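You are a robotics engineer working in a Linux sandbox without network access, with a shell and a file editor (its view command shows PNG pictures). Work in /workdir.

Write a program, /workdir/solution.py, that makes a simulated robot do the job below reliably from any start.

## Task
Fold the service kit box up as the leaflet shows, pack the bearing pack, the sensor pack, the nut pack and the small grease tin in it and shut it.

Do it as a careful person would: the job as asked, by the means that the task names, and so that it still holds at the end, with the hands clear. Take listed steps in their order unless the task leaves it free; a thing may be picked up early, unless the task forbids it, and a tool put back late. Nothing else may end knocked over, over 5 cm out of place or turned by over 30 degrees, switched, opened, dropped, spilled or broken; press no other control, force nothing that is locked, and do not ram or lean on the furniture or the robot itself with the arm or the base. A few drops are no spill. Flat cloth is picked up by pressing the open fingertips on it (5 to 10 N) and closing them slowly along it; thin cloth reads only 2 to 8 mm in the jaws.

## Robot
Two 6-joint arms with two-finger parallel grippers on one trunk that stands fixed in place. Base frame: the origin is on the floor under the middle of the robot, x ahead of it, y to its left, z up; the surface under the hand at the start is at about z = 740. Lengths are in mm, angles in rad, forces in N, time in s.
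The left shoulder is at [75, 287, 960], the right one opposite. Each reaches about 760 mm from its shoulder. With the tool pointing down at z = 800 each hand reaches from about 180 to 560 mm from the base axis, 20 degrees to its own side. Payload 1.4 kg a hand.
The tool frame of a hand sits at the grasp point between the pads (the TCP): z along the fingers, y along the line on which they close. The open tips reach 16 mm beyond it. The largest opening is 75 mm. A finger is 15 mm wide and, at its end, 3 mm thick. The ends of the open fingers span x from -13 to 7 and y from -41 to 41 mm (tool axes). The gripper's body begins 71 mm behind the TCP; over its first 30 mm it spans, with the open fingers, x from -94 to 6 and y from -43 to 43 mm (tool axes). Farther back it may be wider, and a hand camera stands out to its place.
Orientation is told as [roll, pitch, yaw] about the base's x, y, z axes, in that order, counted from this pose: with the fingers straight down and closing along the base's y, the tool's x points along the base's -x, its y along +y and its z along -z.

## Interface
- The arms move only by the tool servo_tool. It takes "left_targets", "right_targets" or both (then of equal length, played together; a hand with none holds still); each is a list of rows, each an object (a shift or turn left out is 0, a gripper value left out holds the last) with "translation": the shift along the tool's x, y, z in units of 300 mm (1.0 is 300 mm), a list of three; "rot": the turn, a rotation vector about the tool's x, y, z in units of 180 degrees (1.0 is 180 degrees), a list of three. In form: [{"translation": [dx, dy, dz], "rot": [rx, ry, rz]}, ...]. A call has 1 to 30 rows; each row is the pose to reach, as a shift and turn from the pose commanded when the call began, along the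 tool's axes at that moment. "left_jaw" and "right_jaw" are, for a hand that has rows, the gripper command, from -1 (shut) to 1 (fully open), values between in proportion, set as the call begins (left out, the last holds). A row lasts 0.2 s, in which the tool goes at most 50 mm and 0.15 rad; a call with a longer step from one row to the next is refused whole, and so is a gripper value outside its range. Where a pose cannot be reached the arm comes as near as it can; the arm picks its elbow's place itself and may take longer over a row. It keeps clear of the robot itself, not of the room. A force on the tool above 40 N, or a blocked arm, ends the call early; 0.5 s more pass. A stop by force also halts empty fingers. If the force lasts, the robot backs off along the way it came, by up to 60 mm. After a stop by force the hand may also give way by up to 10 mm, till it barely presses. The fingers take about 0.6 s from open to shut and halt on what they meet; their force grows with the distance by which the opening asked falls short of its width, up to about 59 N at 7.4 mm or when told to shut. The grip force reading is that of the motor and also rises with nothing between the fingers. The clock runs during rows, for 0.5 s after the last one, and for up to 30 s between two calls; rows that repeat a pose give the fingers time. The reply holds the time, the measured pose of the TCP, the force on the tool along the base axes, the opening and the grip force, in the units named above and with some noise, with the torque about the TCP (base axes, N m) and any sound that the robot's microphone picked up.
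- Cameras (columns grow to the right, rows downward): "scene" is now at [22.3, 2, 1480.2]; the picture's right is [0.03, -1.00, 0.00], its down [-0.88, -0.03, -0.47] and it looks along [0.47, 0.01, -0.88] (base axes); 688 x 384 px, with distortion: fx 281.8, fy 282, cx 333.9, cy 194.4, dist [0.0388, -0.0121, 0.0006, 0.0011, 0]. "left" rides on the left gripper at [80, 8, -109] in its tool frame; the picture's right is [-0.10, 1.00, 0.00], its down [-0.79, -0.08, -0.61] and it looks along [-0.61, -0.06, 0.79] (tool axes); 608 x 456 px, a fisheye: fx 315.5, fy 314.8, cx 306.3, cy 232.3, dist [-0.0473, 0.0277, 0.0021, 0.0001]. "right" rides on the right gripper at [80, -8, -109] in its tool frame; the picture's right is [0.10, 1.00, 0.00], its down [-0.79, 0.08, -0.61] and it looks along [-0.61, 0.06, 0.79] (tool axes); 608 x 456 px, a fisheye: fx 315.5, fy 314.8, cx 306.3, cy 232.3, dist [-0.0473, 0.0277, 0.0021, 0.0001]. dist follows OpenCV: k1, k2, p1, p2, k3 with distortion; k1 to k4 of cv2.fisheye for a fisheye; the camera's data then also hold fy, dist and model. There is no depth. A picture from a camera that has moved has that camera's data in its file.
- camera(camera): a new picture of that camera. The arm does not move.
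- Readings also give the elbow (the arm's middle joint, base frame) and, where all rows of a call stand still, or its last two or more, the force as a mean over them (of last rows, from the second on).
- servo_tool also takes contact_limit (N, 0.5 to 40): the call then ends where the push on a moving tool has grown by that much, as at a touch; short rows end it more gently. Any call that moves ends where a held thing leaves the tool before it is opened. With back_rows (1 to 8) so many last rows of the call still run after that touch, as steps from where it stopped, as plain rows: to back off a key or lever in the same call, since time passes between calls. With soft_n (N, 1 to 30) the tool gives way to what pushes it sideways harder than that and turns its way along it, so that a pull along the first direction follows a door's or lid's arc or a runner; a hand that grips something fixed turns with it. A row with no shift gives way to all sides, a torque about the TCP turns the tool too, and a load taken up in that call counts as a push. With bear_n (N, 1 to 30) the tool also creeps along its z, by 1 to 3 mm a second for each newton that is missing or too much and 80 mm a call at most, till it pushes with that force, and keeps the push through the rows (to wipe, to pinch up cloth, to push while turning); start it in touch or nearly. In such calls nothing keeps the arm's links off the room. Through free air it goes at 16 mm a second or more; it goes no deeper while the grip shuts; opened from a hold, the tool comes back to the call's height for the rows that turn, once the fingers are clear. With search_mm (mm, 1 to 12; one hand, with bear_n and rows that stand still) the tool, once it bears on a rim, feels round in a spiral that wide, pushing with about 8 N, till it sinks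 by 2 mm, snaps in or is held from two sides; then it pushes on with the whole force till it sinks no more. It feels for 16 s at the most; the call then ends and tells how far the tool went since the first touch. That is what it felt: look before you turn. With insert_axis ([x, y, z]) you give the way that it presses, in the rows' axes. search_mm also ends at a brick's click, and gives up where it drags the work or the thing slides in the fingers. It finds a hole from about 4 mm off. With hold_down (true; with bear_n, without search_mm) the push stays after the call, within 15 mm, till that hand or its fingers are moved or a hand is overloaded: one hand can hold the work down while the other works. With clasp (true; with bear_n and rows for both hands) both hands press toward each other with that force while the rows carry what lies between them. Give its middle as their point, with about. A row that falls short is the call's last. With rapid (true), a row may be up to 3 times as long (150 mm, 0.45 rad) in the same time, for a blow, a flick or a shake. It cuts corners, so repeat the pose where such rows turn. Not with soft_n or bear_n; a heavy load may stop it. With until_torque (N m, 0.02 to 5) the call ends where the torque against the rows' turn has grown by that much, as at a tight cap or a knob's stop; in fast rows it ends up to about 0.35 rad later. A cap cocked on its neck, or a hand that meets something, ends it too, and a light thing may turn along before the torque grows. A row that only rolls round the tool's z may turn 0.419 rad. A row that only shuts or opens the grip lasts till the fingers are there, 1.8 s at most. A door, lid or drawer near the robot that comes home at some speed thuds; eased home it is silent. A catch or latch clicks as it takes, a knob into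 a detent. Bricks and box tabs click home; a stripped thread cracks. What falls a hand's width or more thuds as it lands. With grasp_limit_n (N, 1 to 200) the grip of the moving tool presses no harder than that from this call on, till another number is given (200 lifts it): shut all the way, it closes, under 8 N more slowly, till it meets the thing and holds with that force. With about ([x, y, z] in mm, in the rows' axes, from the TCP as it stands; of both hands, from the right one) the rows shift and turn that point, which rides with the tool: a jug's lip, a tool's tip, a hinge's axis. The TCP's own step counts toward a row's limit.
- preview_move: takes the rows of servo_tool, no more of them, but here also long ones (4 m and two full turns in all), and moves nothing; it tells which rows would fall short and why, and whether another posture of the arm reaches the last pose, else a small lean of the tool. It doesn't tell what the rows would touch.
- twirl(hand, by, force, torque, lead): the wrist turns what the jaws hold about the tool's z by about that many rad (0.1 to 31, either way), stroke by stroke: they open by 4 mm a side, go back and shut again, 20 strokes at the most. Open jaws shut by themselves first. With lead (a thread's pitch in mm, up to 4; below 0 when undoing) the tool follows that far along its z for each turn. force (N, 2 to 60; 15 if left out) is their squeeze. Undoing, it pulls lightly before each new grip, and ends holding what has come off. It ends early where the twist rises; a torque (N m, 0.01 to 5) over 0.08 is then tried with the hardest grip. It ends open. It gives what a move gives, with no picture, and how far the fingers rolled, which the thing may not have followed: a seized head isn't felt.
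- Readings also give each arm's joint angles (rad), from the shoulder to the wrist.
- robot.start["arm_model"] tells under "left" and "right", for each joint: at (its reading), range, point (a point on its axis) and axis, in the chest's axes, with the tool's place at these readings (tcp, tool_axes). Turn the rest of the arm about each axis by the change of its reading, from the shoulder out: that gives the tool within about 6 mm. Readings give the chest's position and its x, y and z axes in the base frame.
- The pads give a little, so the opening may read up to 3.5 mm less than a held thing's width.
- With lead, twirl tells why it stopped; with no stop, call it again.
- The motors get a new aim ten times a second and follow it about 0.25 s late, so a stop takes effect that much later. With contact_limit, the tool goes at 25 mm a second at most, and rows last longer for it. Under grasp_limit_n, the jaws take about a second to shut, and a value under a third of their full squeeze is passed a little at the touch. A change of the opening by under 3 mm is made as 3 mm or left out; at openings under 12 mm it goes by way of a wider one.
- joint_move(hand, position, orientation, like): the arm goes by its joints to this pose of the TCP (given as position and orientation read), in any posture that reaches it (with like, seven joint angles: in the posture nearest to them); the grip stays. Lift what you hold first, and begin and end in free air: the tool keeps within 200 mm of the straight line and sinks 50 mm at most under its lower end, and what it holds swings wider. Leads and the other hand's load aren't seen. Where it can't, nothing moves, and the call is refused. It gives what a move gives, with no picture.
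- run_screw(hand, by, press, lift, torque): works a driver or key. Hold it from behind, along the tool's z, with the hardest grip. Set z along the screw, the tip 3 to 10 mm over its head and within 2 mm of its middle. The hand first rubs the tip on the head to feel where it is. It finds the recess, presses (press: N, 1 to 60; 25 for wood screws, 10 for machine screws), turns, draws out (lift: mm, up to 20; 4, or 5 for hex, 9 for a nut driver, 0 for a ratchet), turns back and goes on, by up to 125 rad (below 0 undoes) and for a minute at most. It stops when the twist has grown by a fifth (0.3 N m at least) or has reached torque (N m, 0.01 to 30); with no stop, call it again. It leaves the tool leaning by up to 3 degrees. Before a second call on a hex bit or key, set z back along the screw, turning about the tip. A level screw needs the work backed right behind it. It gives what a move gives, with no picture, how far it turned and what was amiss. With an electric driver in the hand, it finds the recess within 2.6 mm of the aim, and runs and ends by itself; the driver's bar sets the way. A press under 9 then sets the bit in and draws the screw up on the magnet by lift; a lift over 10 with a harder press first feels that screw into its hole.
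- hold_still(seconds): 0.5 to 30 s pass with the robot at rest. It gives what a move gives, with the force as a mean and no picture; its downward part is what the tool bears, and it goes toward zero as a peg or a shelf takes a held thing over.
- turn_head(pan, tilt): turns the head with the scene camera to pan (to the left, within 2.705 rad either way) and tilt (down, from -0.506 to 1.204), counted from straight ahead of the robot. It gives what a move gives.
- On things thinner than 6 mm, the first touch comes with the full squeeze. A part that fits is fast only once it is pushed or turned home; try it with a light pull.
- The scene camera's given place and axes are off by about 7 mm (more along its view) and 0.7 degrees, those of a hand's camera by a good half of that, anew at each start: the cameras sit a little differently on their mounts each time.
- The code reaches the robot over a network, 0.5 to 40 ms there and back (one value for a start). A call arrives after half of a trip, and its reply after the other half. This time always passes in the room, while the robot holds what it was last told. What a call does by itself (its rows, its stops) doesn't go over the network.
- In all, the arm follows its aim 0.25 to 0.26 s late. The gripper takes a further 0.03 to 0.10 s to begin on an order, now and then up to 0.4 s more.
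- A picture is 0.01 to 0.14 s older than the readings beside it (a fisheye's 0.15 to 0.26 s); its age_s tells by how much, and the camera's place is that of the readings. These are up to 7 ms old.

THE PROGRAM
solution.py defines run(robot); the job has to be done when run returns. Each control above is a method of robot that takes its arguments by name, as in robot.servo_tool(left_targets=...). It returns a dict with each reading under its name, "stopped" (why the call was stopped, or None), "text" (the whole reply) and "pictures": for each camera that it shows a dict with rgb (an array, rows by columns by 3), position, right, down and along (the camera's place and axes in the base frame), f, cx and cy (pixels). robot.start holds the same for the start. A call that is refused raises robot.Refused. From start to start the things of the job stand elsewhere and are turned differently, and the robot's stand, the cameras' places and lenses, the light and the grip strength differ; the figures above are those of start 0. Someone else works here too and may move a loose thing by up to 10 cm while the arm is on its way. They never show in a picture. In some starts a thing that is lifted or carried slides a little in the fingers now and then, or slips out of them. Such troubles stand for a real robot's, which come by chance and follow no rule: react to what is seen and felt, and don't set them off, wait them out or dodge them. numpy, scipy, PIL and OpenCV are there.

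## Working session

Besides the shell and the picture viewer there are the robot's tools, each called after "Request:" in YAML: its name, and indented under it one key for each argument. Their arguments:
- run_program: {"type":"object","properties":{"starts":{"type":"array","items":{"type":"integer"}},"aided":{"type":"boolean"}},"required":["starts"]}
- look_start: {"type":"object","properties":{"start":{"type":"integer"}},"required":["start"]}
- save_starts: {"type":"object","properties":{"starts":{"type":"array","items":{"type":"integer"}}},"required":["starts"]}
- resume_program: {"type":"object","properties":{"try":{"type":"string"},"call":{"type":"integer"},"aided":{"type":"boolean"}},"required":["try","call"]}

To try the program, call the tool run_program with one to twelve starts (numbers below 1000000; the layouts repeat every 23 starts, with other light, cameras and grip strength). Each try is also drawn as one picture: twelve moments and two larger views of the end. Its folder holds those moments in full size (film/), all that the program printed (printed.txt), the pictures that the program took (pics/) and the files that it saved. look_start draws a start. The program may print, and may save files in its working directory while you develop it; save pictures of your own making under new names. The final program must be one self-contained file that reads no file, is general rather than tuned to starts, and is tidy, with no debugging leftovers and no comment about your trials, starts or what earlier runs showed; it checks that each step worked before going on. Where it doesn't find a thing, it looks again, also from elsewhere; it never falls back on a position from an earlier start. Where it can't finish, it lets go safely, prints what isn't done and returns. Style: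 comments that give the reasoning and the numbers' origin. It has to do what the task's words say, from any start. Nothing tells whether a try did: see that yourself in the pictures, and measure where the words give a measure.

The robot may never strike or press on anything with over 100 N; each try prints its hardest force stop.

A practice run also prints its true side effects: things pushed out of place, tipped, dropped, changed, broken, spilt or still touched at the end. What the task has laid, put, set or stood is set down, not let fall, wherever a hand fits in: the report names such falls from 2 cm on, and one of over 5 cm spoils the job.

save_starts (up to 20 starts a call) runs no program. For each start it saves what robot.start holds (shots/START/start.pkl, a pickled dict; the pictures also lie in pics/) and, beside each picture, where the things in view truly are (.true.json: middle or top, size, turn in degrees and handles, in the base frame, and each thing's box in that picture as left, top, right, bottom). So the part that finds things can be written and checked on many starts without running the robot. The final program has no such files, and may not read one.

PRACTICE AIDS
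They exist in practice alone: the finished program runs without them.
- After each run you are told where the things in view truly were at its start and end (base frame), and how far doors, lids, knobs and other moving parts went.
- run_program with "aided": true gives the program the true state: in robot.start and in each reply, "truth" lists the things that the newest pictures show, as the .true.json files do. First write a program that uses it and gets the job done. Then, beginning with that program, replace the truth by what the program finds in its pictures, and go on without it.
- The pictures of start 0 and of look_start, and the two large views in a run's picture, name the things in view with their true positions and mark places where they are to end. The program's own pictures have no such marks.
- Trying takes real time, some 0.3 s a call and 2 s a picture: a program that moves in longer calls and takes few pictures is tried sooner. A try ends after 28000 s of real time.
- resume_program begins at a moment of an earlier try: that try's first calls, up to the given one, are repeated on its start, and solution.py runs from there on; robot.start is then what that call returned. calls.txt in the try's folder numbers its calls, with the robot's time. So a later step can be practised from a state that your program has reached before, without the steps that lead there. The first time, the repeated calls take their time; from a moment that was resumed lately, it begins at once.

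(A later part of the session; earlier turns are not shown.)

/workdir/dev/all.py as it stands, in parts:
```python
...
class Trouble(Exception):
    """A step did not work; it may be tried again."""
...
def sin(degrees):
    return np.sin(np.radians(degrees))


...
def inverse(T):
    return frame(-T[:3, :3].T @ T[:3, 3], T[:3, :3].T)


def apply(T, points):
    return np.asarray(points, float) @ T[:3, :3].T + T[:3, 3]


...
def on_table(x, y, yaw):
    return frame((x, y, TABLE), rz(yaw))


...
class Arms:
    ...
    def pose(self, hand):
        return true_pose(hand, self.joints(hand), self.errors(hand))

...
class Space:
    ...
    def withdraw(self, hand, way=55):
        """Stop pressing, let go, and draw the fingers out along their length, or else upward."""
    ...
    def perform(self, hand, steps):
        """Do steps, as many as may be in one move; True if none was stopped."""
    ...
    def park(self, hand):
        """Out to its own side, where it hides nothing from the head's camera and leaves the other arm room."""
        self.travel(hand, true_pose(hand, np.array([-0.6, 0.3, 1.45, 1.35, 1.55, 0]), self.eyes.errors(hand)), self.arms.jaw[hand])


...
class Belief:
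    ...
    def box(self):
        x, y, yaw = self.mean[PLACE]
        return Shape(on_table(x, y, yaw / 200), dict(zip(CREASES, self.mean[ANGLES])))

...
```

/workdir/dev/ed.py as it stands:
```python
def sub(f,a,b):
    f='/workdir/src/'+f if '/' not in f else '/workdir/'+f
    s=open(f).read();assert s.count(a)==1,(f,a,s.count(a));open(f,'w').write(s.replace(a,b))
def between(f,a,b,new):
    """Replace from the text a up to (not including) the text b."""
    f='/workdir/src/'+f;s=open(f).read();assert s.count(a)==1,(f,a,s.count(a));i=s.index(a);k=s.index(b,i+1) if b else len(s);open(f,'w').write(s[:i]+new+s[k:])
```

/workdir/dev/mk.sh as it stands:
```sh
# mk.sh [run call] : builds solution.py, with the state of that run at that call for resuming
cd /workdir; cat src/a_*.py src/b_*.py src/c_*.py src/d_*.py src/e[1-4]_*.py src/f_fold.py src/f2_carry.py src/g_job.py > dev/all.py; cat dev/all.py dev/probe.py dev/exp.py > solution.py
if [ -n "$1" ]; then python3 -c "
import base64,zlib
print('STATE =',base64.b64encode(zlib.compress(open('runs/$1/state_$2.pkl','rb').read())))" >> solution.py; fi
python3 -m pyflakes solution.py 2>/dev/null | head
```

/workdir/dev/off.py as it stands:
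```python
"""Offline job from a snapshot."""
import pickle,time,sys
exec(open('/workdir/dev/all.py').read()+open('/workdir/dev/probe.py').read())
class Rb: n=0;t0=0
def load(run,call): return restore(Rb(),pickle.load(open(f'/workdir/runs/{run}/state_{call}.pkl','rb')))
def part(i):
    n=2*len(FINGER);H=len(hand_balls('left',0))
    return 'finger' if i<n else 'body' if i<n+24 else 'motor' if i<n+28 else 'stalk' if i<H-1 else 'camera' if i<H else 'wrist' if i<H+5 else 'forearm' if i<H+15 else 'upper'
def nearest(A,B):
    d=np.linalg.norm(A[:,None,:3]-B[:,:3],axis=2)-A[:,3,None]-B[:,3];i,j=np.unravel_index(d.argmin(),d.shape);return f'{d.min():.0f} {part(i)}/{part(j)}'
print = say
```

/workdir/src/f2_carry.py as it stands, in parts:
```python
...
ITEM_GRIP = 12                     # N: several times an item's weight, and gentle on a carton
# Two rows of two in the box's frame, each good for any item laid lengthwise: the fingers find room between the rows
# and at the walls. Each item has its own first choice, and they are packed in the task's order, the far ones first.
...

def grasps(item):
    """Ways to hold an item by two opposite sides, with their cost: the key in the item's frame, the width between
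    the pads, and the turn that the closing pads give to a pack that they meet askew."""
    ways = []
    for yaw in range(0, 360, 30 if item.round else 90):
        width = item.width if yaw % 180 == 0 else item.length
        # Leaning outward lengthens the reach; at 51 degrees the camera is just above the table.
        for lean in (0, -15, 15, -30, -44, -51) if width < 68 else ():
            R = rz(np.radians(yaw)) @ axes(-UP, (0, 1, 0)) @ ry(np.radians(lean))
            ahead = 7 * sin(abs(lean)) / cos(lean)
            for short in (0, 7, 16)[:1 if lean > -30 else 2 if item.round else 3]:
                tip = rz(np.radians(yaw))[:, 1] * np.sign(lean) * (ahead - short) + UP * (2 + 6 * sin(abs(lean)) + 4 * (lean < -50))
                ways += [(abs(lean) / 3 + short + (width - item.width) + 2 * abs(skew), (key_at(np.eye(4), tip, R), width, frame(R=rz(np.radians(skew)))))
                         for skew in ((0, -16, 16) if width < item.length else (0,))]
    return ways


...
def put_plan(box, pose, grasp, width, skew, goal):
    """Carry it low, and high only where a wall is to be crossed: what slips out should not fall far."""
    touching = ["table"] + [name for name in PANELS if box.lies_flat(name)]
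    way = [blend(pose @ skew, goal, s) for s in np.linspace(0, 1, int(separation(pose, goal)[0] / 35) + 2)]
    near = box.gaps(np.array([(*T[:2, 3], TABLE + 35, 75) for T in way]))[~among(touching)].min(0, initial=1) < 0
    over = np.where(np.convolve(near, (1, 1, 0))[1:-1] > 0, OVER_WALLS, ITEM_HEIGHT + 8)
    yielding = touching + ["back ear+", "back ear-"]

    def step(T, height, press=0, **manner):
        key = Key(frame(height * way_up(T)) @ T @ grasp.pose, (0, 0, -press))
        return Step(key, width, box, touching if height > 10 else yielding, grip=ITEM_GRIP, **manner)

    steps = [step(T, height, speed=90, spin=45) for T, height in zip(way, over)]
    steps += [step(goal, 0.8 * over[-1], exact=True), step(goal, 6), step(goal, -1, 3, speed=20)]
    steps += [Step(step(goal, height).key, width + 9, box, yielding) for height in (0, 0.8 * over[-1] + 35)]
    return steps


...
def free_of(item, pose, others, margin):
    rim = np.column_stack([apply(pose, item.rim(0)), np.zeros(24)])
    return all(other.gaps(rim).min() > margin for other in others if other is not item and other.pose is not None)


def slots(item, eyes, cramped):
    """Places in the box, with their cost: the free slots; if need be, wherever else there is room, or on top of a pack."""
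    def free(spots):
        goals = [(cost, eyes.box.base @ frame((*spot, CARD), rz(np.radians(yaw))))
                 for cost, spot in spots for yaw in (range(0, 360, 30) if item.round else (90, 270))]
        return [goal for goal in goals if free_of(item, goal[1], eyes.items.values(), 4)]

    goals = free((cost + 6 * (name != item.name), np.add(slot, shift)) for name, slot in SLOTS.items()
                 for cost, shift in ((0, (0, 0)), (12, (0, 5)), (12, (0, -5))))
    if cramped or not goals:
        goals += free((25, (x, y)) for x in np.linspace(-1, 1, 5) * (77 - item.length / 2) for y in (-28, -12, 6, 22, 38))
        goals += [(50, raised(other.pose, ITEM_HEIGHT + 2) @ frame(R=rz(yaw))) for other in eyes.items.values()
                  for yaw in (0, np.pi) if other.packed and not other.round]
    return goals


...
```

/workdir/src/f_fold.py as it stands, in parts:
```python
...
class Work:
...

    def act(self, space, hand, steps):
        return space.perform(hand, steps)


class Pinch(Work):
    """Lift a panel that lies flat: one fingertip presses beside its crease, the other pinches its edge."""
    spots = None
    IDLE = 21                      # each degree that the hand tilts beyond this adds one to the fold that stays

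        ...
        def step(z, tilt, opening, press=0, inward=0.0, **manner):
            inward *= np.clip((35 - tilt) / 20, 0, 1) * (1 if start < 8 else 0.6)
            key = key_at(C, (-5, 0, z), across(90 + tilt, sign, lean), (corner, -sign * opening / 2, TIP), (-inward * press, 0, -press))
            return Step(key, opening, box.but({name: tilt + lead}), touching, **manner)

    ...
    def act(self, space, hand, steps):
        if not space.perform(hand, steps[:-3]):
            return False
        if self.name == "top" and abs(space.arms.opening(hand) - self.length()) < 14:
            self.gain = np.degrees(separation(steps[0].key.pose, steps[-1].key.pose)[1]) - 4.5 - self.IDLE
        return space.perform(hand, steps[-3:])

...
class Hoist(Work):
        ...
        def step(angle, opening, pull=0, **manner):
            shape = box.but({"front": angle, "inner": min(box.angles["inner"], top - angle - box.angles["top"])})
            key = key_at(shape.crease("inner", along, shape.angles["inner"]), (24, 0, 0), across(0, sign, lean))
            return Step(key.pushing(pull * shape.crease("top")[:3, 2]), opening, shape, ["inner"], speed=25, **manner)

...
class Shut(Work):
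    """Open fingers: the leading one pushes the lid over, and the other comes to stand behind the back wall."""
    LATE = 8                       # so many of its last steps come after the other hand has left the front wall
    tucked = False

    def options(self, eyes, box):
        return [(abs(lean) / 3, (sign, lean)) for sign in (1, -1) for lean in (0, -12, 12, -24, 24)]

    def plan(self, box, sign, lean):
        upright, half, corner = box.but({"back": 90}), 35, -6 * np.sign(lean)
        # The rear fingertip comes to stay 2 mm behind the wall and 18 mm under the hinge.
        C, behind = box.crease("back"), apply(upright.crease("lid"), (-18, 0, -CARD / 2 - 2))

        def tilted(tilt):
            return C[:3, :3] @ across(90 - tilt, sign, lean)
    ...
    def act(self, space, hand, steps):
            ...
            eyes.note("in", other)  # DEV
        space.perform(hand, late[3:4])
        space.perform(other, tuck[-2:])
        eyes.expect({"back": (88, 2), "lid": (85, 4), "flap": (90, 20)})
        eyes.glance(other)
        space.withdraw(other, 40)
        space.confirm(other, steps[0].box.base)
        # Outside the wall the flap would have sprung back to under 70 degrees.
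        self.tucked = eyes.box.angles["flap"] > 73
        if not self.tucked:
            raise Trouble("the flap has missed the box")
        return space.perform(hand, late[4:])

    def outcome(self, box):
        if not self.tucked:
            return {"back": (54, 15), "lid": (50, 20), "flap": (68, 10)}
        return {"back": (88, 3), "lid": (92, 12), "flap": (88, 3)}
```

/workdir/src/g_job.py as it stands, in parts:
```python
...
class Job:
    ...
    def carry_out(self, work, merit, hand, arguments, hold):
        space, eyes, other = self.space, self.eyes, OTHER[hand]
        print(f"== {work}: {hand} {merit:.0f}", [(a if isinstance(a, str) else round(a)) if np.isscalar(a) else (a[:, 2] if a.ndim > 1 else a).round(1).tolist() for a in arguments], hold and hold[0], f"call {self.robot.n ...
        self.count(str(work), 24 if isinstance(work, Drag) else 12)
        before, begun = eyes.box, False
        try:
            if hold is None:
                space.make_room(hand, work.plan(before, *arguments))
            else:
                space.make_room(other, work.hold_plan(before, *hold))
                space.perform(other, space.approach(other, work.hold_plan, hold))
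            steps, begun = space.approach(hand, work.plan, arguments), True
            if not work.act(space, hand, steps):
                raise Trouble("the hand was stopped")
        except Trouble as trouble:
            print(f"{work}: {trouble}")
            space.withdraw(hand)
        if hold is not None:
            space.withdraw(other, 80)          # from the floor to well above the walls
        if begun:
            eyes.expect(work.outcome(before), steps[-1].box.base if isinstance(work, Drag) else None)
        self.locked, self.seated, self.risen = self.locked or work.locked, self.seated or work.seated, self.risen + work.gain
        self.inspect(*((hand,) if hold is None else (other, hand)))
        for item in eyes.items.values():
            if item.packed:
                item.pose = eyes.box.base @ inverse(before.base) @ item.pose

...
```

```bash
cd /workdir/dev && export OMP_NUM_THREADS=1 OPENBLAS_NUM_THREADS=1 && cat > _t.py <<'E'
from off import *
import glob,re,os
for d in sorted(glob.glob('/workdir/runs/1[01][827]_*')):
    run=os.path.basename(d)
    if run[:3] not in ('108','112','117'): continue
    m=re.findall(r'== shut of the lid.*call (\d+)',open(d+'/log.txt').read())
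    if not m: continue
    s=pickle.load(open(f'{d}/state_{m[0]}.pkl','rb'));T=s['truth'];j=load(run,m[0])
    b=T['service kit box'];B=inverse(on_table(*b['centre'][:2],np.radians(b['yaw'])));E=inverse(j.eyes.box.base)
    o=run[-4:]
    for k,it in j.eyes.items.items():
        t=apply(B,T[k]['centre'])[:2];e=apply(E,it.pose[:3,3])[:2]
        rim=apply(E@it.pose,it.rim(0))
        o+=f' | {k[:2]} {t[0]:3.0f} {t[1]:3.0f} e{e[0]-t[0]:2.0f} {e[1]-t[1]:2.0f} X{abs(rim[:,0]).max():.0f} Y{rim[:,1].min():3.0f}'
    print(o,f"w {T['wing-']['now']:.0f} {T['wing+']['now']:.0f}")
E
python3 _t.py; sed -n 1,60p ../src/b_box.py
```

```text
rt69 | be -42 -21 e-0 -2 X75 Y-43 | se  34  35 e-1 -0 X68 Y 16 | nu -43  34 e-1 -1 X72 Y 12 | sm  37 -24 e-1 -1 X57 Y-46 w 95 91
rt70 | be -41 -21 e-2 -1 X76 Y-42 | se  37  38 e 1  1 X74 Y 21 | nu -37  33 e-2  0 X67 Y 13 | sm  34 -17 e-1  0 X54 Y-38 w 94 94
rt71 | be -43  34 e-1 -0 X76 Y 14 | se -40 -22 e-0 -1 X75 Y-40 | nu  38  35 e-2 -0 X64 Y 14 | sm  36 -25 e 0  2 X58 Y-45 w 93 97
rt72 | be -44 -24 e-2  1 X79 Y-43 | se  33  34 e-1  0 X67 Y 16 | nu -41  33 e-0  0 X69 Y 13 | sm  37 -21 e-0 -0 X58 Y-42 w 95 99
rt74 | be -39  33 e-0 -0 X73 Y 12 | se -43 -23 e 1  0 X78 Y-40 | nu  34  35 e-1 -1 X61 Y 14 | sm  35 -21 e 0 -0 X57 Y-42 w 96 93
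rt75 | be -42 -23 e-1 -5 X76 Y-48 | se  38  35 e-0 -0 X72 Y 17 | nu -40  30 e-1 -5 X70 Y  5 | sm  39 -22 e-0  2 X60 Y-42 w 97 93
rt77 | be  35 -22 e-0 -1 X67 Y-43 | se  35  33 e-0 -0 X70 Y 15 | nu -44  33 e 1  0 X71 Y 13 | sm -40 -18 e 1 -1 X61 Y-40 w 95 93
rt78 | be -42  34 e 1 -1 X74 Y 12 | se -38 -20 e-1 -0 X74 Y-39 | nu  38  31 e-0 -2 X69 Y  5 | sm  36 -25 e-1 -2 X56 Y-48 w 94 91
rt79 | be -44 -24 e-2 -0 X79 Y-44 | se  36  34 e-1 -0 X69 Y 15 | nu -40  33 e-1 -1 X70 Y 12 | sm  37 -25 e-1 -2 X57 Y-48 w 93 87
rt80 | be  36  34 e-1  2 X68 Y 16 | se -43 -21 e-0 -0 X78 Y-40 | nu -40  33 e-2  1 X70 Y 14 | sm  37 -20 e-0  1 X58 Y-41 w 93 91
rt81 | be -40 -21 e-1 -0 X75 Y-42 | se  37  34 e-2  1 X71 Y 17 | nu -42  34 e-1 -0 X72 Y 12 | sm  35 -22 e-1 -0 X55 Y-44 w 95 92
rt82 | be -44 -23 e 0 -0 X77 Y-44 | se  32  33 e-0 -0 X67 Y 15 | nu -39  33 e-0  0 X67 Y 13 | sm  38 -22 e-2 -2 X58 Y-46 w 94 90
rt73 | be -43  33 e-1 -0 X76 Y 12 | se  34 -22 e-0 -1 X69 Y-42 | nu -43 -23 e-1 -0 X72 Y-44 | sm  36  35 e-0 -1 X57 Y 13 w 96 92
rt83 | be -45  33 e-1 -1 X78 Y 12 | se  35 -21 e-1 -1 X69 Y-40 | nu -45 -23 e-1  0 X74 Y-43 | sm  33  36 e 0  0 X54 Y 15 w 95 92
rt84 | be -38  32 e 0 -1 X71 Y 11 | se  36 -24 e-2 -0 X70 Y-42 | nu -41 -22 e-1 -1 X70 Y-44 | sm  37  34 e-1  0 X58 Y 12 w 94 92
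rt86 | be -40  33 e-1  1 X73 Y 14 | se  38 -22 e-0 -0 X73 Y-40 | nu -48 -23 e-0 -0 X76 Y-44 | sm  35  36 e 1  1 X57 Y 16 w 93 92
rt87 | be -44  33 e-1  1 X78 Y 14 | se  40 -21 e-1  1 X74 Y-39 | nu -40 -21 e 0 -1 X68 Y-42 | sm  36  34 e-0 -0 X57 Y 12 w 94 92
rt88 | be -39  33 e-0 -0 X72 Y 12 | se  37 -23 e-1 -0 X70 Y-41 | nu -41 -22 e-0 -1 X69 Y-43 | sm  36  30 e-0 -0 X58 Y  8 w 96 88
rt89 | be -45  33 e 2 -2 X77 Y 11 | se -43 -24 e-1 -0 X79 Y-43 | nu  36 -22 e-1 -1 X63 Y-43 | sm  36  34 e-1 -1 X57 Y 12 w 92 93
rt90 | be  35  33 e 1 -4 X69 Y  8 | se -42  33 e 0 -3 X77 Y 12 | nu -44 -26 e-3 -2 X75 Y-48 | sm  39 -24 e 0  0 X61 Y-46 w 96 91
rt91 | be -41  34 e-0 -1 X75 Y 12 | se  34 -22 e 1 -1 X70 Y-41 | nu -42 -24 e-0 -1 X71 Y-44 | sm  37  38 e-0 -1 X58 Y 16 w 96 94
rt92 | be  36  36 e-1  2 X68 Y 18 | se -44  34 e 0 -0 X79 Y 16 | nu -39 -21 e 0 -0 X67 Y-42 | sm  34 -22 e 1 -0 X56 Y-44 w 94 94
rt99 | be  33  32 e-1 -1 X66 Y 11 | se  36 -22 e-0 -1 X71 Y-41 | nu -41  33 e-0 -1 X69 Y 12 | sm -41 -20 e 1 -1 X62 Y-43 w 94 98
t112 | be  34  32 e-1  1 X66 Y 13 | se  36 -25 e-0  1 X71 Y-43 | nu -43  32 e 0  1 X71 Y 12 | sm -44 -24 e 1 -1 X64 Y-46 w 94 91
t113 | be -45  31 e 1 -0 X77 Y 11 | se  39 -24 e 0 -2 X75 Y-44 | nu -44 -25 e 1  2 X72 Y-44 | sm  30  30 e 9  4 X60 Y 13 w 93 90
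t114 | be -43  32 e-0 -1 X77 Y 11 | se  35 -22 e-0 -1 X70 Y-41 | nu -40 -24 e-1 -1 X69 Y-45 | sm  36  34 e 0 -0 X57 Y 12 w 95 92
t115 | be -41  32 e-0 -1 X74 Y 11 | se  37 -22 e-1 -1 X71 Y-41 | nu -41 -23 e-0 -1 X70 Y-44 | sm  36  31 e-1  0 X57 Y  9 w 96 92
t116 | be  36  34 e-2 -0 X68 Y 14 | se -48  33 e-2  0 X85 Y 15 | nu -38 -22 e-1  0 X67 Y-42 | sm  38 -21 e-1 -1 X58 Y-43 w 95 91
t117 | be  38  32 e-2  0 X69 Y 12 | se -42  34 e-1 -1 X78 Y 15 | nu -39 -22 e 0 -0 X67 Y-42 | sm  37 -27 e-1  3 X58 Y-45 w 94 90
t118 | be -42  29 e-1 -1 X77 Y  7 | se  37 -23 e-1 -0 X71 Y-41 | nu -41 -28 e-0 -0 X69 Y-49 | sm  31  40 e 1  1 X53 Y 20 w 97 99
t119 | be -44  33 e-1 -0 X78 Y 13 | se  37  32 e-1  1 X71 Y 15 | nu  39 -22 e-1 -0 X65 Y-42 | sm -42 -23 e-0 -0 X63 Y-45 w 93 92
t120 | be -47  33 e 1 -1 X80 Y 12 | se  40 -20 e-3  2 X72 Y-37 | nu -46 -23 e-1 -0 X75 Y-44 | sm  36  34 e-1  0 X57 Y 13 w 93 94
t121 | be -41  31 e-0  1 X75 Y 12 | se  39 -23 e-0  0 X74 Y-42 | nu -41 -24 e-0  1 X69 Y-44 | sm  33  32 e-0 -0 X54 Y 10 w 94 92
t122 | be  37  34 e-1 -1 X69 Y 13 | se -40  32 e 0 -1 X74 Y 13 | nu -41 -23 e 1 -0 X68 Y-43 | sm  37 -20 e-1 -0 X58 Y-42 w 97 94
t123 | be -47  33 e-2  0 X82 Y 12 | se  33 -22 e-0 -0 X68 Y-41 | nu -39 -21 e-1 -0 X68 Y-42 | sm  40  35 e-1 -0 X60 Y 13 w 93 92


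# ---------------------------------------------------------------- the box
# The blank, measured in pictures of it. Its frame: origin under the middle of the floor, y toward the lid.
# Names end in + or - for the two halves. Each panel: parent, a point of its crease, the way it runs
# from the crease when flat, and its convex outline.

CARD = 3.0
MIDDLE = np.array([0, 51.0, 0])    # of the blank's area


def blank():
    def both(*half):
        return list(half) + [(-x, y) for x, y in half[::-1]]

    panels = {
        "floor": (None, (0, 0), (1, 0), both((91.5, -76.6), (91.5, 76.7))),
        "front": ("floor", (0, -76.6), (0, -1), both((92, -127.55), (92, -76.6))),
        "top": ("front", (0, -127.55), (0, -1), both((89, -134.4), (90, -127.55))),
        "inner": ("top", (0, -134.4), (0, -1), both((86.5, -182.7), (89, -134.4))),
        "back": ("floor", (0, 76.7), (0, 1), both((91, 76.7), (91, 127.4))),
        "lid": ("back", (0, 127.4), (0, 1), both((87, 127.4), (87, 270.4))),
        "flap": ("lid", (0, 270.4), (0, 1), both((82, 270.4), (70, 313.4))),
    }
    for end, s in (("+", 1), ("-", -1)):
        def half(*points):
            return [(s * x, y) for x, y in points[::s]]

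        panels["side" + end] = ("floor", (s * 91.5, 0), (s, 0),
                                half((91.5, -73.2), (142.9, -73.2), (142.9, 73.2), (91.5, 73.2)))
        panels["front ear" + end] = ("side" + end, (s * 117, -73.2), (0, -1),
                                     half((93.5, -131.8), (131.5, -131.8), (141, -112), (141, -73.2), (93.5, -73.2)))
        panels["back ear" + end] = ("side" + end, (s * 117, 73.2), (0, 1),
                                    half((93.5, 73.2), (141, 73.2), (141, 112), (131.5, 131.8), (93.5, 131.8)))
        panels["wing" + end] = ("lid", (s * 87, 199), (s, 0),
                                half((87, 134), (100.5, 139.5), (114, 153), (123, 168), (129.6, 182), (129.6, 248),
                                     (87, 264.3)))
    return panels


class Panel:
    def __init__(self, parent, point, way, outline):
        self.parent = parent
        # The crease's frame: x along the flat panel, z toward the inside of the box; folding turns x toward z.
        self.crease = frame((*point, CARD / 2), axes(UP, (*way, 0)))
        self.outline = np.array(outline, float)
        sides = np.roll(self.outline, -1, 0) - self.outline
        self.normals = sides[:, ::-1] * (1, -1) / np.linalg.norm(sides, axis=1)[:, None]
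        self.offsets = (self.normals * self.outline).sum(1)
        self.length = ((self.outline - point) @ way).max()


PANELS = {name: Panel(*data) for name, data in blank().items()}
CREASES = [name for name in PANELS if name != "floor"]
SIDES = ("side-", "side+")
NORMALS = np.array([np.resize(panel.normals, (7, 2)).T for panel in PANELS.values()])
OFFSETS = np.array([np.resize(panel.offsets, (1, 7)) for panel in PANELS.values()])
# Each panel as a solid: the planes (a, b, c, d) of its rims and faces; inside it, ax + by + cz + d is below 0.
PLANES = np.array([np.vstack([np.column_stack([normals.T, np.zeros(7), -offsets[0]]), (0, 0, -1, 0), (0, 0, 1, -CARD)]).T
                   for normals, offsets in zip(NORMALS, OFFSETS)])
```

```bash
cd /workdir && sed -n 1,185p src/d_space.py; sed -n 248,270p src/d_space.py
```

```text
# ---------------------------------------------------------------- keeping clear

class Step:
    """A key of a hand, with its opening, the box as it then is, and the panels that its fingers may touch.

    The hand gets there at `speed` (mm/s) and `spin` (degrees/s), and stays for `hold` seconds. With `grip` (N) the
    fingers shut on the way; `opening` then is the width that they are expected to stop at. Along the two directions
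    of `steer`, ahead and aside, the key's force is only a guess, to be corrected by where the hand gets to, and at
    once if it lags by more than `slack` (mm).
    An `exact` step is corrected till the hand is there; at one that `weighs`, the force is read, and what it has in
    excess is taken off the next steps' pressing.
    """

    def __init__(self, key, opening, box, touching=(), speed=60, spin=35, grip=None, hold=0, steer=None, slack=np.inf, exact=False, weighs=False):
        self.key, self.opening, self.box, self.touching = key, opening, box, list(touching)
        self.speed, self.spin, self.grip, self.hold = speed, spin, grip, hold
        self.steer, self.slack, self.exact, self.weighs = steer, slack, exact, weighs

    def runs_into(self, other):
        """Whether the next step may follow in the same move."""
        return (not (self.hold or self.exact or self.weighs) and other.steer is None and (self.grip or other.opening == self.opening)
                and (other.speed, other.spin, other.grip) == (self.speed, self.spin, self.grip))


def drawn_out(step, way, box=None):
    """The step that has the fingers drawn back along their length."""
    return Step(step.key.shifted(-way * step.key.pose[:3, 2]), step.opening, box or step.box)


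def self_clearance(balls, other):
    """The gap beyond what the robot itself insists on: 30 mm to its trunk, 22 between the hands, 62 between the links."""
    least = trunk_gap(balls) - 30
    if other is None:
        return least
    return min(least, ball_gap(*(b + (b > 30) * (0, 0, 0, 20) for b in (balls, other))) - 22)


class Space:
    def __init__(self, arms, eyes):
        self.arms, self.eyes = arms, eyes
        self.grip = dict.fromkeys(HANDS, 200)
        self.chance = np.random.default_rng(0)

    def body(self, hand):
        return arm_balls(hand, self.arms.goal[hand], self.arms.opening(hand))

    def clearance(self, hand, q, pose, opening, box, touching=(), other=None):
        """The least gap between an arm and all else, beyond the margin that each thing needs."""
        balls = arm_balls(hand, q, opening)
        least = self_clearance(balls, other)
        tool = hand_balls(hand, opening)
        balls[:len(tool)] = place_balls(pose, tool)
        fingers = 2 * len(FINGER)
        gaps = np.vstack([box.gaps(balls), balls[:, 2] - balls[:, 3] - TABLE, self.eyes.other_gaps(balls)])
        gaps[np.append(among(touching), ["table" in touching, False]), :len(tool) if "body" in touching else fingers] = np.inf
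        return min(least, gaps[:, :fingers].min() - 2, gaps[:, fingers:].min() - 8)

    def postures(self, hand, key):
        """The motor angles for a key, those that are aimed at to get its force, and the room to the limits."""
        q, room = self.arms.joints_for(hand, key.pose)
        if room < 0 or not key.force.any():
            return q, q, room
        aim = q + joint_torques(hand, q, key.force, key.point) / STIFFNESS
        return q, aim, min(room, joint_room(aim) + 0.04, 0.5 - abs(aim - q).max())

    def ease(self, hand, steps, other=None, at_least=0):
        """How comfortably a hand can do these steps: 0 just about, 45 at best; None if worse than at_least."""
        joints, reach, clear = [], 25, 20
        for step in steps:
            q, aim, room = self.postures(hand, step.key)
            reach = min(reach, 100 * room - 4)
            if reach < 0 or reach + clear < at_least or (joints and abs(q - joints[-1][0]).max() > 2):
                return None
            joints.append((q, aim))
        for (q, aim), step in zip(joints, steps):
            clear = min(clear, self.clearance(hand, q, step.key.pose, step.opening, step.box, step.touching, other))
            if aim is not q:
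                # The robot judges its own body's safety by the aim.
                clear = min(clear, self_clearance(arm_balls(hand, aim, step.opening), other))
            if clear < 0 or reach + clear < at_least:
                return None
        return reach + clear

    def choose(self, hand, options, plan, other=None, merit=-np.inf):
        """Of the options (cost, arguments of plan), the best one's steps, arguments and merit; None if none has this merit."""
        best = None
        for cost, arguments in sorted(options, key=lambda option: option[0]):
            if 45 - cost <= merit:
                break
            steps = plan(*arguments)
            ease = self.ease(hand, steps, other, merit + cost)
            if ease is not None:
                merit = ease - cost
                best = steps, arguments, merit
        return best

    def swept(self, hand, steps):
        return np.vstack([arm_balls(hand, q, step.opening) for step in steps
                          for q in self.postures(hand, step.key)[:1 + step.key.force.any()]])

    def route(self, hand, goal, opening):
        """Joint angles that lead clear of everything to the goal: straight, or by two trees that grow together."""
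        start, other, errors = self.arms.goal[hand], self.body(OTHER[hand]), self.eyes.errors(hand)

        def gap(q):
            return self.clearance(hand, q, true_pose(hand, q, errors), opening, self.eyes.box, (), other)

        ends = [(q, gap(q)) for q in (start, goal)]

        def free(a, b):
            for s in self.chance.permutation(np.linspace(0, 1, int(abs(b - a).max() / 0.04) + 2)):
                q = a + (b - a) * s
                # The margin is 15 mm, but grows from what the two ends have: quickly, if such a way is to be found.
                if gap(q) < min(15, *(clear - 2 + (60 if attempt < 60 else 15) * abs(q - end).max() for end, clear in ends)):
                    return False
            return True

        trees = [[start]], [[goal]]
        for attempt in range(400):
            first, second = trees[attempt % 2], trees[1 - attempt % 2]
            if attempt:
                lift = self.chance.uniform(0, 0.5) * np.array([0, -1, 0, 1, 0, 0])
                q = first[0][0] + (second[0][0] - first[0][0]) * self.chance.uniform(0, 0.6) + lift
                q = np.clip(q + self.chance.normal(0, 0.05 + attempt / 400, 6), Q_LOW + 0.05, Q_HIGH - 0.05)
                branch = min(first, key=lambda path: np.linalg.norm(path[-1] - q))
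                if not free(branch[-1], q):
                    continue
                first.append(branch + [q])
            for branch in sorted(second, key=lambda path: np.linalg.norm(path[-1] - first[-1][-1]))[:2]:
                if free(first[-1][-1], branch[-1]):
                    path = (first[-1] + branch[::-1])[::-1 if attempt % 2 else 1]
                    short = [0]
                    while short[-1] < len(path) - 1:
                        short.append(next(i for i in range(len(path) - 1, 0, -1)
                                          if i == short[-1] + 1 or free(path[short[-1]], path[i])))
                    return [path[i] for i in short[1:]]
        raise Trouble(f"the {hand} arm finds no free way")

    def travel(self, hand, pose, opening):
        """Take a hand through free air to a pose."""
        for _ in range(3):
            goal, room = self.arms.joints_for(hand, pose)
            if room < 0:
                raise Trouble(f"a pose is out of the {hand} arm's reach")
            path = self.route(hand, goal, max(opening, self.arms.opening(hand)))
            if self.arms.move_joints(hand, path, {hand: opening} if opening != self.arms.jaw[hand] else None):
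                return
        raise Trouble(f"the {hand} arm is stopped on its way")

    def approach(self, hand, plan, arguments):
        """Go to where a plan begins and look: gives its steps for the box as the hand's own camera sees it."""
        before = self.eyes.box
        first = plan(before, *arguments)[0]
        self.travel(hand, first.key.pose, first.opening)
        self.confirm(hand, before.base)
        if max(abs(before.angles[name] - self.eyes.box.angles[name]) for name in CREASES) > 15:
            raise Trouble("the box is not folded as it was")
        steps = plan(self.eyes.box, *arguments)
        steps[0].exact = True
        return steps

    def finds_box(self, hand, base):
        """Look with a hand's camera; True if the box is still about there."""
        self.eyes.glance(hand)
        if self.eyes.lost:
            # Seen from close by, one panel that is off its angle can spoil the whole fit.
            self.eyes.glance("scene")
        shift, angle = separation(base, self.eyes.box.base)
        return not self.eyes.lost and shift < 15 and angle < 0.1

    def confirm(self, hand, base):
        if not self.finds_box(hand, base):
            raise Trouble("the box is not where it was")

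    def withdraw(self, hand, way=55):
        """Stop pressing, let go, and draw the fingers out along their length, or else upward."""
        key = self.arms.aim(hand).pushing((0, 0, 0))
        holds = self.arms.jaw[hand] < self.arms.opening(hand) - 1.5
        self.arms.move(jaws={hand: min(self.arms.opening(hand) + 16, 75)} if holds else None, rest=4 if holds else 0, **{hand: key})
        for shift in (-way * key.pose[:3, 2], way * UP, way * unit(shoulder(hand) + 300 * UP - key.pose[:3, 3])):
            if self.arms.joints_for(hand, key.shifted(shift).pose)[1] > 0.02:
                return self.arms.move(**{hand: key.shifted(shift)})


    def make_room(self, hand, steps):
        if self_clearance(self.body(OTHER[hand]), self.swept(hand, steps)) < 15:
            self.park(OTHER[hand])

    def park(self, hand):
        """Out to its own side, where it hides nothing from the head's camera and leaves the other arm room."""
        self.travel(hand, true_pose(hand, np.array([-0.6, 0.3, 1.45, 1.35, 1.55, 0]), self.eyes.errors(hand)), self.arms.jaw[hand])


def leanings(base, towards, tilt):
    """Tool orientations with their cost; free of cost is leaning the fingers by `tilt` degrees along `towards`."""
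    wanted = unit(towards) * sin(tilt) - UP * cos(tilt)
    options = []
    for lean, count in ((0, 1), (15, 6), (30, 12), (45, 12)):
        for around in np.arange(count) * 360 / count:
            z = np.array([sin(lean) * cos(around), sin(lean) * sin(around), -cos(lean)])
            cost = np.degrees(np.arccos(np.clip(z @ wanted, -1, 1))) / 3
            options += [(cost, base[:3, :3] @ axes(z, (cos(roll), sin(roll), 0))) for roll in range(0, 360, 45)]
    return options
```

```bash
cd /workdir/dev && cat > _e.py <<'E'
from ed import *
sub('f_fold.py','''    def act(self, space, hand, steps):
        return space.perform(hand, steps)


class Pinch''','''    def act(self, space, hand, steps):
        return space.perform(hand, steps)

    def give_up(self, space, hand):
        space.withdraw(hand)


class Pinch''')
sub('f_fold.py','''    tucked = False

    def options(self, eyes, box):
        return [(abs(lean) / 3, (sign, lean))''','''    pressed_home = False

    def options(self, eyes, box):
        return [(abs(lean) / 3, (sign, lean))''')
between('f_fold.py','''        self.tucked = eyes.box.angles["flap"] > 73''','''            return {"back": (54, 15)''','''        if eyes.box.angles["flap"] < 73:
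            raise Trouble("the flap has missed the box")
        self.pressed_home = space.perform(hand, late[4:])
        return self.pressed_home

    def give_up(self, space, hand):
        """The lid follows the hand as it springs open, and comes to rest only when the hand is well away."""
        space.withdraw(hand)
        with suppress(Trouble):
            space.park(hand)

    def outcome(self, box):
        if not self.pressed_home:
''')
sub('g_job.py','''            print(f"{work}: {trouble}")
            space.withdraw(hand)''','''            print(f"{work}: {trouble}")
            work.give_up(space, hand)''')
between('f2_carry.py','# Two rows of two','def grasps','''# Two rows of two in the box's frame, the items lengthwise: the fingers find room between the rows and at the walls.
# Each item has its own first choice of a side and a row's y, and they are packed in the task's order, the far ones first.
SLOTS = {"bearing pack": (1, 34), "sensor pack": (1, -22), "nut pack": (-1, 34), "small grease tin": (-1, -22)}
ROW_END = 71                       # the lid's wings come down from 78 mm beside the middle on, if they lean in


''')
sub('f2_carry.py','''    goals = free((cost + 6 * (name != item.name), np.add(slot, shift)) for name, slot in SLOTS.items()
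                 for cost, shift in ((0, (0, 0)), (12, (0, 5)), (12, (0, -5))))
    if cramped or not goals:
        goals += free((25, (x, y)) for x in np.linspace(-1, 1, 5) * (77 - item.length / 2) for y in (-28, -12, 6, 22, 38))''','''    outmost = ROW_END - item.length / 2
    goals = free((cost + 6 * (name != item.name), (side * min(outmost, 43), y + shift)) for name, (side, y) in SLOTS.items()
                 for cost, shift in ((0, 0), (12, 5), (12, -5)))
    if cramped or not goals:
        goals += free((25, (x, y)) for x in np.linspace(-outmost, outmost, 5) for y in (-28, -12, 6, 22, 38))''')
sub('f2_carry.py','free_of(item, goal[1], eyes.items.values(), 4)','free_of(item, goal[1], eyes.items.values(), 6)')
sub('f2_carry.py','step(goal, 6), step(goal, -1, 3','step(goal, 8, exact=True), step(goal, -1, 3')
E
python3 _e.py; cat ed.py; sed -n '/Outside the wall the flap/,$p' ../src/f_fold.py; sed -n 1,16p ../src/f2_carry.py
```

```text
def sub(f,a,b):
    f='/workdir/src/'+f if '/' not in f else '/workdir/'+f
    s=open(f).read();assert s.count(a)==1,(f,a,s.count(a));open(f,'w').write(s.replace(a,b))
def between(f,a,b,new):
    """Replace from the text a up to (not including) the text b."""
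    f='/workdir/src/'+f;s=open(f).read();assert s.count(a)==1,(f,a,s.count(a));i=s.index(a);k=s.index(b,i+1) if b else len(s);open(f,'w').write(s[:i]+new+s[k:])
        # Outside the wall the flap would have sprung back to under 70 degrees.
        if eyes.box.angles["flap"] < 73:
            raise Trouble("the flap has missed the box")
        self.pressed_home = space.perform(hand, late[4:])
        return self.pressed_home

    def give_up(self, space, hand):
        """The lid follows the hand as it springs open, and comes to rest only when the hand is well away."""
        space.withdraw(hand)
        with suppress(Trouble):
            space.park(hand)

    def outcome(self, box):
        if not self.pressed_home:
            return {"back": (54, 15), "lid": (50, 20), "flap": (68, 10)}
        return {"back": (88, 3), "lid": (92, 12), "flap": (88, 3)}


# ---------------------------------------------------------------- carrying the items

LOWERING = 5                       # so many of put_plan's steps come after the item is over its place
OVER_WALLS = 80                    # 26 mm more than their height, for the arm's sag and an item that tilts in the fingers
ITEM_GRIP = 12                     # N: several times an item's weight, and gentle on a carton
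# Two rows of two in the box's frame, the items lengthwise: the fingers find room between the rows and at the walls.
# Each item has its own first choice of a side and a row's y, and they are packed in the task's order, the far ones first.
SLOTS = {"bearing pack": (1, 34), "sensor pack": (1, -22), "nut pack": (-1, 34), "small grease tin": (-1, -22)}
ROW_END = 71                       # the lid's wings come down from 78 mm beside the middle on, if they lean in


def grasps(item):
    """Ways to hold an item by two opposite sides, with their cost: the key in the item's frame, the width between
    the pads, and the turn that the closing pads give to a pack that they meet askew."""
```

```bash
cd /workdir/dev && cat > _e.py <<'E'
from ed import *
sub('f2_carry.py','UP * (2 + 6 * sin(abs(lean)) + 4 * (lean < -50))','UP * (2 + 6 * sin(max(abs(lean), 15)) + 4 * (lean < -50))')
E
python3 _e.py; cd ..; ls runs/117_start116/state_69*; sh dev/mk.sh 117_start116 692
```

```text
runs/117_start116/state_692.pkl
```

Request:
resume_program:
  try: "117_start116"
  call: 692
  aided: true

```text
start 116: the program ran to its end; ended at 1780 s after 271 calls; force stops 0; side effects: none; picture: runs/118_start116/film.png
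truly, at the start (base frame, mm): service kit box middle [389.0, 69.0, 741.0], turned -3.0 degrees; bearing pack middle [422.0, -259.0, 749.0], turned 171.0 degrees; service kit box inside top [389.0, 71.0, 743.0], turned -3.0 degrees; sensor pack middle [522.0, -142.0, 749.0], turned 13.0 degrees; nut pack middle [259.0, -225.0, 749.0], turned 166.0 degrees; small grease tin middle [281.0, -153.0, 749.0], turned -7.0 degrees; service kit box left side middle [272.0, 75.0, 741.0], turned to 0.0 degrees (shut 90.0, open 0.0); service kit box left back ear middle [277.0, 176.0, 741.0], turned to 0.0 degrees (shut 90.0, open 0.0); service kit box back wall middle [394.0, 171.0, 741.0], turned to -0.0 degrees (shut 90.0, open 0.0); service kit box left front ear middle [267.0, -28.0, 741.0], turned to -0.0 degrees (shut 90.0, open 0.0); service kit box front wall middle [384.0, -33.0, 741.0], turned to -0.0 degrees (shut 90.0, open 0.0); service kit box wall top middle [383.0, -62.0, 741.0], turned to -0.0 degrees (shut 90.0, open 0.0); service kit box right side middle [506.0, 64.0, 741.0], turned to 0.0 degrees (shut 90.0, open 0.0); service kit box inner wall middle [382.0, -90.0, 741.0], turned to -0.0 degrees (shut 90.0, open 0.0); service kit box left lid wing middle [292.0, 276.0, 741.0], turned to 0.0 degrees (shut 90.0, open 0.0); service kit box lid middle [399.0, 268.0, 741.0], turned to 0.0 degrees (shut 90.0, open 0.0)
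truly, at the end (base frame, mm): service kit box middle [409.0, -42.0, 741.0], turned -10.0 degrees; service kit box inside top [409.0, -40.0, 743.0], turned -10.0 degrees; service kit box wall top middle [396.0, -114.0, 793.0], turned to 88.7 degrees (shut 90.0, open 0.0); service kit box front wall middle [395.0, -117.0, 767.0], turned to 89.4 degrees (shut 90.0, open 0.0); service kit box inner wall middle [396.0, -110.0, 768.0], turned to 90.5 degrees (shut 90.0, open 0.0); service kit box lid flap middle [397.0, -106.0, 768.0], turned to 85.8 degrees (shut 90.0, open 0.0)
truly, parts that move: service kit box left side turns from 90 (shut) to 0 (open) degrees: 0 at the start, 0 to 138.2 on the way, 89.6 at the end; service kit box left back ear turns from 90 (shut) to 0 (open) degrees: 0 at the start, -5.3 to 156.4 on the way, 89.4 at the end; service kit box back wall turns from 90 (shut) to 0 (open) degrees: -0 at the start, -1.1 to 90.5 on the way, 87.6 at the end; service kit box left front ear turns from 90 (shut) to 0 (open) degrees: -0 at the start, -5.2 to 149.3 on the way, 89.6 at the end; service kit box front wall turns from 90 (shut) to 0 (open) degrees: -0 at the start, -0.2 to 92.2 on the way, 89.4 at the end; service kit box wall top turns from 90 (shut) to 0 (open) degrees: -0 at the start, -0.2 to 89.9 on the way, 88.7 at the end; service kit box right side turns from 90 (shut) to 0 (open) degrees: 0 at the start, 0 to 138.7 on the way, 89.6 at the end; service kit box inner wall turns from 90 (shut) to 0 (open) degrees: -0 at the start, -0 to 122.9 on the way, 90.5 at the end
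DONE
end call 963 1780s real 876s cpu 23s
```

```bash
cd /workdir && grep -v "^-- " runs/118_start116/log.txt | cut -c1-200; cd dev; sed -i "s/1\[01\]\[827\]_\*/118_*/; s/('108','112','117')/('118',)/" _t.py; python3 _t.py
```

```text
== carry bearing pack: right z [ 0.   0.3 -1. ] [ 417.3 -261.3] -> [425.8  73.6 743. ] call 692
grasp 1404s call 699  | r [ -77.3 -264.4    3.7] want [ -79.9 -265.9    3.6] F [-0.6  0.7  4.7] w 0.9 2.3
bearing pack: it is not held
== carry bearing pack: right z [ 0.   0.3 -1. ] [ 399.3 -174. ] -> [424.2  71.3 743. ] call 702
  #3 r 1409s 2/36 LOST d[0. 0. 0.] e[-5 0 0]
grasp 1417s call 707  | r [ -74.4 -184.2    3.2] want [ -68.  -184.1    3.6] F [-1.8  0.   2.2] w 39.8 14.1
== carry sensor pack: right z [ 0.   0.3 -1. ] [ 515.1 -199.8] -> [443.  18. 743.] call 721
grasp 1448s call 728  | r [  38.1 -252.9    3.3] want [  27.7 -250.2    3.6] F [0.1 0.5 3.4] w 35.3 12.1
== drag of the box: left 45 ['side-', 0, -1, 0, 1] None call 741
== carry nut pack: right z [-0.  -0.3 -1. ] [ 253.8 -227.3] -> [367.4   0.7 743. ] call 757
grasp 1509s call 762  | r [-122.  -214.1    6.1] want [-115.9 -209.     3.6] F [-1.1  1.1  4.6] w 39.4 13.8
  #13 r 1528s 101/106 d[-0.2 -0.1 -0.4] e[-4 2 0] be+=87(77)
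== carry small grease tin: right z [ 0.  0. -1.] [ 277.6 -152. ] -> [357.6 -54.3 743. ] call 776
  #14 r 1533s 94/95 d[-1.7 -2.2 -1. ] e[-4 3 0] be+=87(77)
grasp 1540s call 781 be+=77 | r [-106.4 -136.2    2. ] want [-105.  -132.     3.6] F [-0.5 -0.2  4. ] w 42.5 9.3
  #15 r 1544s 118/121 d[-1.6  0.5  0.3] e[-4 3 0] be+=87(77)
  #16 r 1558s 131/131 d[ 1.  -0.5  0. ] e[-5 3 0] be+=87(77)
== shut of the lid: left 35 [1, -12] 0 call 795
  #17 r 1561s 131/131 d[-0.3 -0.9 -0.9] e[-4 3 0] be+=87(77)
shut of the lid: the left hand is held up
  #19 r 1603s 76/76 d[-0.   0.3 -0.1] e[-4 2 -0] b=35?(13) l=-1? fl=74?
  #20 l 1603s 0/0 d[0. 0. 0.] e[-4 2 -0] b=13?(13) l=32? fl=69
  #21 s 1603s 131/135 e[-3 2 -0] b=13(13) l=30
== shut of the lid: left 26 [1, -12] 0 call 827
shut of the lid: the left hand is held up
  #24 r 1658s 73/73 d[-0.7  0.2 -0.2] e[-3 1 -0] b=25?(22) l=51? fl=71? be+=87(94) be-=85(92)
  #25 l 1658s 0/0 d[0. 0. 0.] e[-3 1 -0] b=26?(22) l=51? fl=71? be+=87(94) be-=85(92)
  #26 s 1658s 71/72 e[-3 2 -0] b=25?(22) l=53? fl=68? be+=87(94) be-=85(92)
  #27 l 1668s 149/170 d[-0.6  0.3  0.6] e[-3 2 -0] b=21(22) l=56(55) fl=69(70) be+=87(94) be-=85(92)
== shut of the lid: left 20 [1, 0] 0 call 870
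  #28 r 1672s 81/93 d[ 1.  -0.8 -0.1] e[-4 2 -0] be-=85(92)
  #30 r 1709s 74/78 d[-1.   1.3 -0. ] e[-3 1 -0] b=90(84) l=61(67)
  #31 r 1710s 36/37 d[ 0.6 -1.1  0.1] e[-3 2 -0] b=90(84) l=61(67)
in 1734s call 922 b=85 l=73 fl=97 | r [  0.6 -62.8  73.1] want [  0.  -61.9  73.9] F [-0.7 -0.7 -0.1] w 0.0 43.1
in 1741s call 929 b=86 l=78 fl=97 | r [ -0.2 -64.5  62.7] want [  0.  -63.2  64.2] F [ 0.  -1.9  0.2] w 0.0 42.7
in 1748s call 936 l=82 fl=95 be-=89 | r [  0.2 -65.6  57. ] want [  0.  -64.8  57.4] F [ 0.4 -2.3 -0.8] w 0.0 43.4
  #32 r 1753s 106/113 d[-1.   0.3 -0.1] e[-2 1 0] fl=91?(91)
  #33 r 1756s 116/117 d[ 0.1  0.3 -0.2] e[-2 1 0] fl=91?(91)
  #34 r 1769s 69/69 d[ 0.8  0.1 -0. ] e[-3 2 -1] l=92?(94)
  #35 l 1769s 53/55 d[ 0.2 -1.3 -0. ] e[-3 3 -0] l=92?(94)
  #36 s 1769s 99/99 e[-3 3 -0] l=93?(94)
  #37 l 1773s 103/103 d[0.1 0.2 1.5] e[-3 2 -0] l=95(94)
t116 | be  37  32 e 1 -1 X71 Y 11 | se  24 -21 e-0 -2 X59 Y-41 | nu -37  37 e 2 -1 X64 Y 15 | sm -40 -26 e-0  0 X62 Y-47 w 95 91
```

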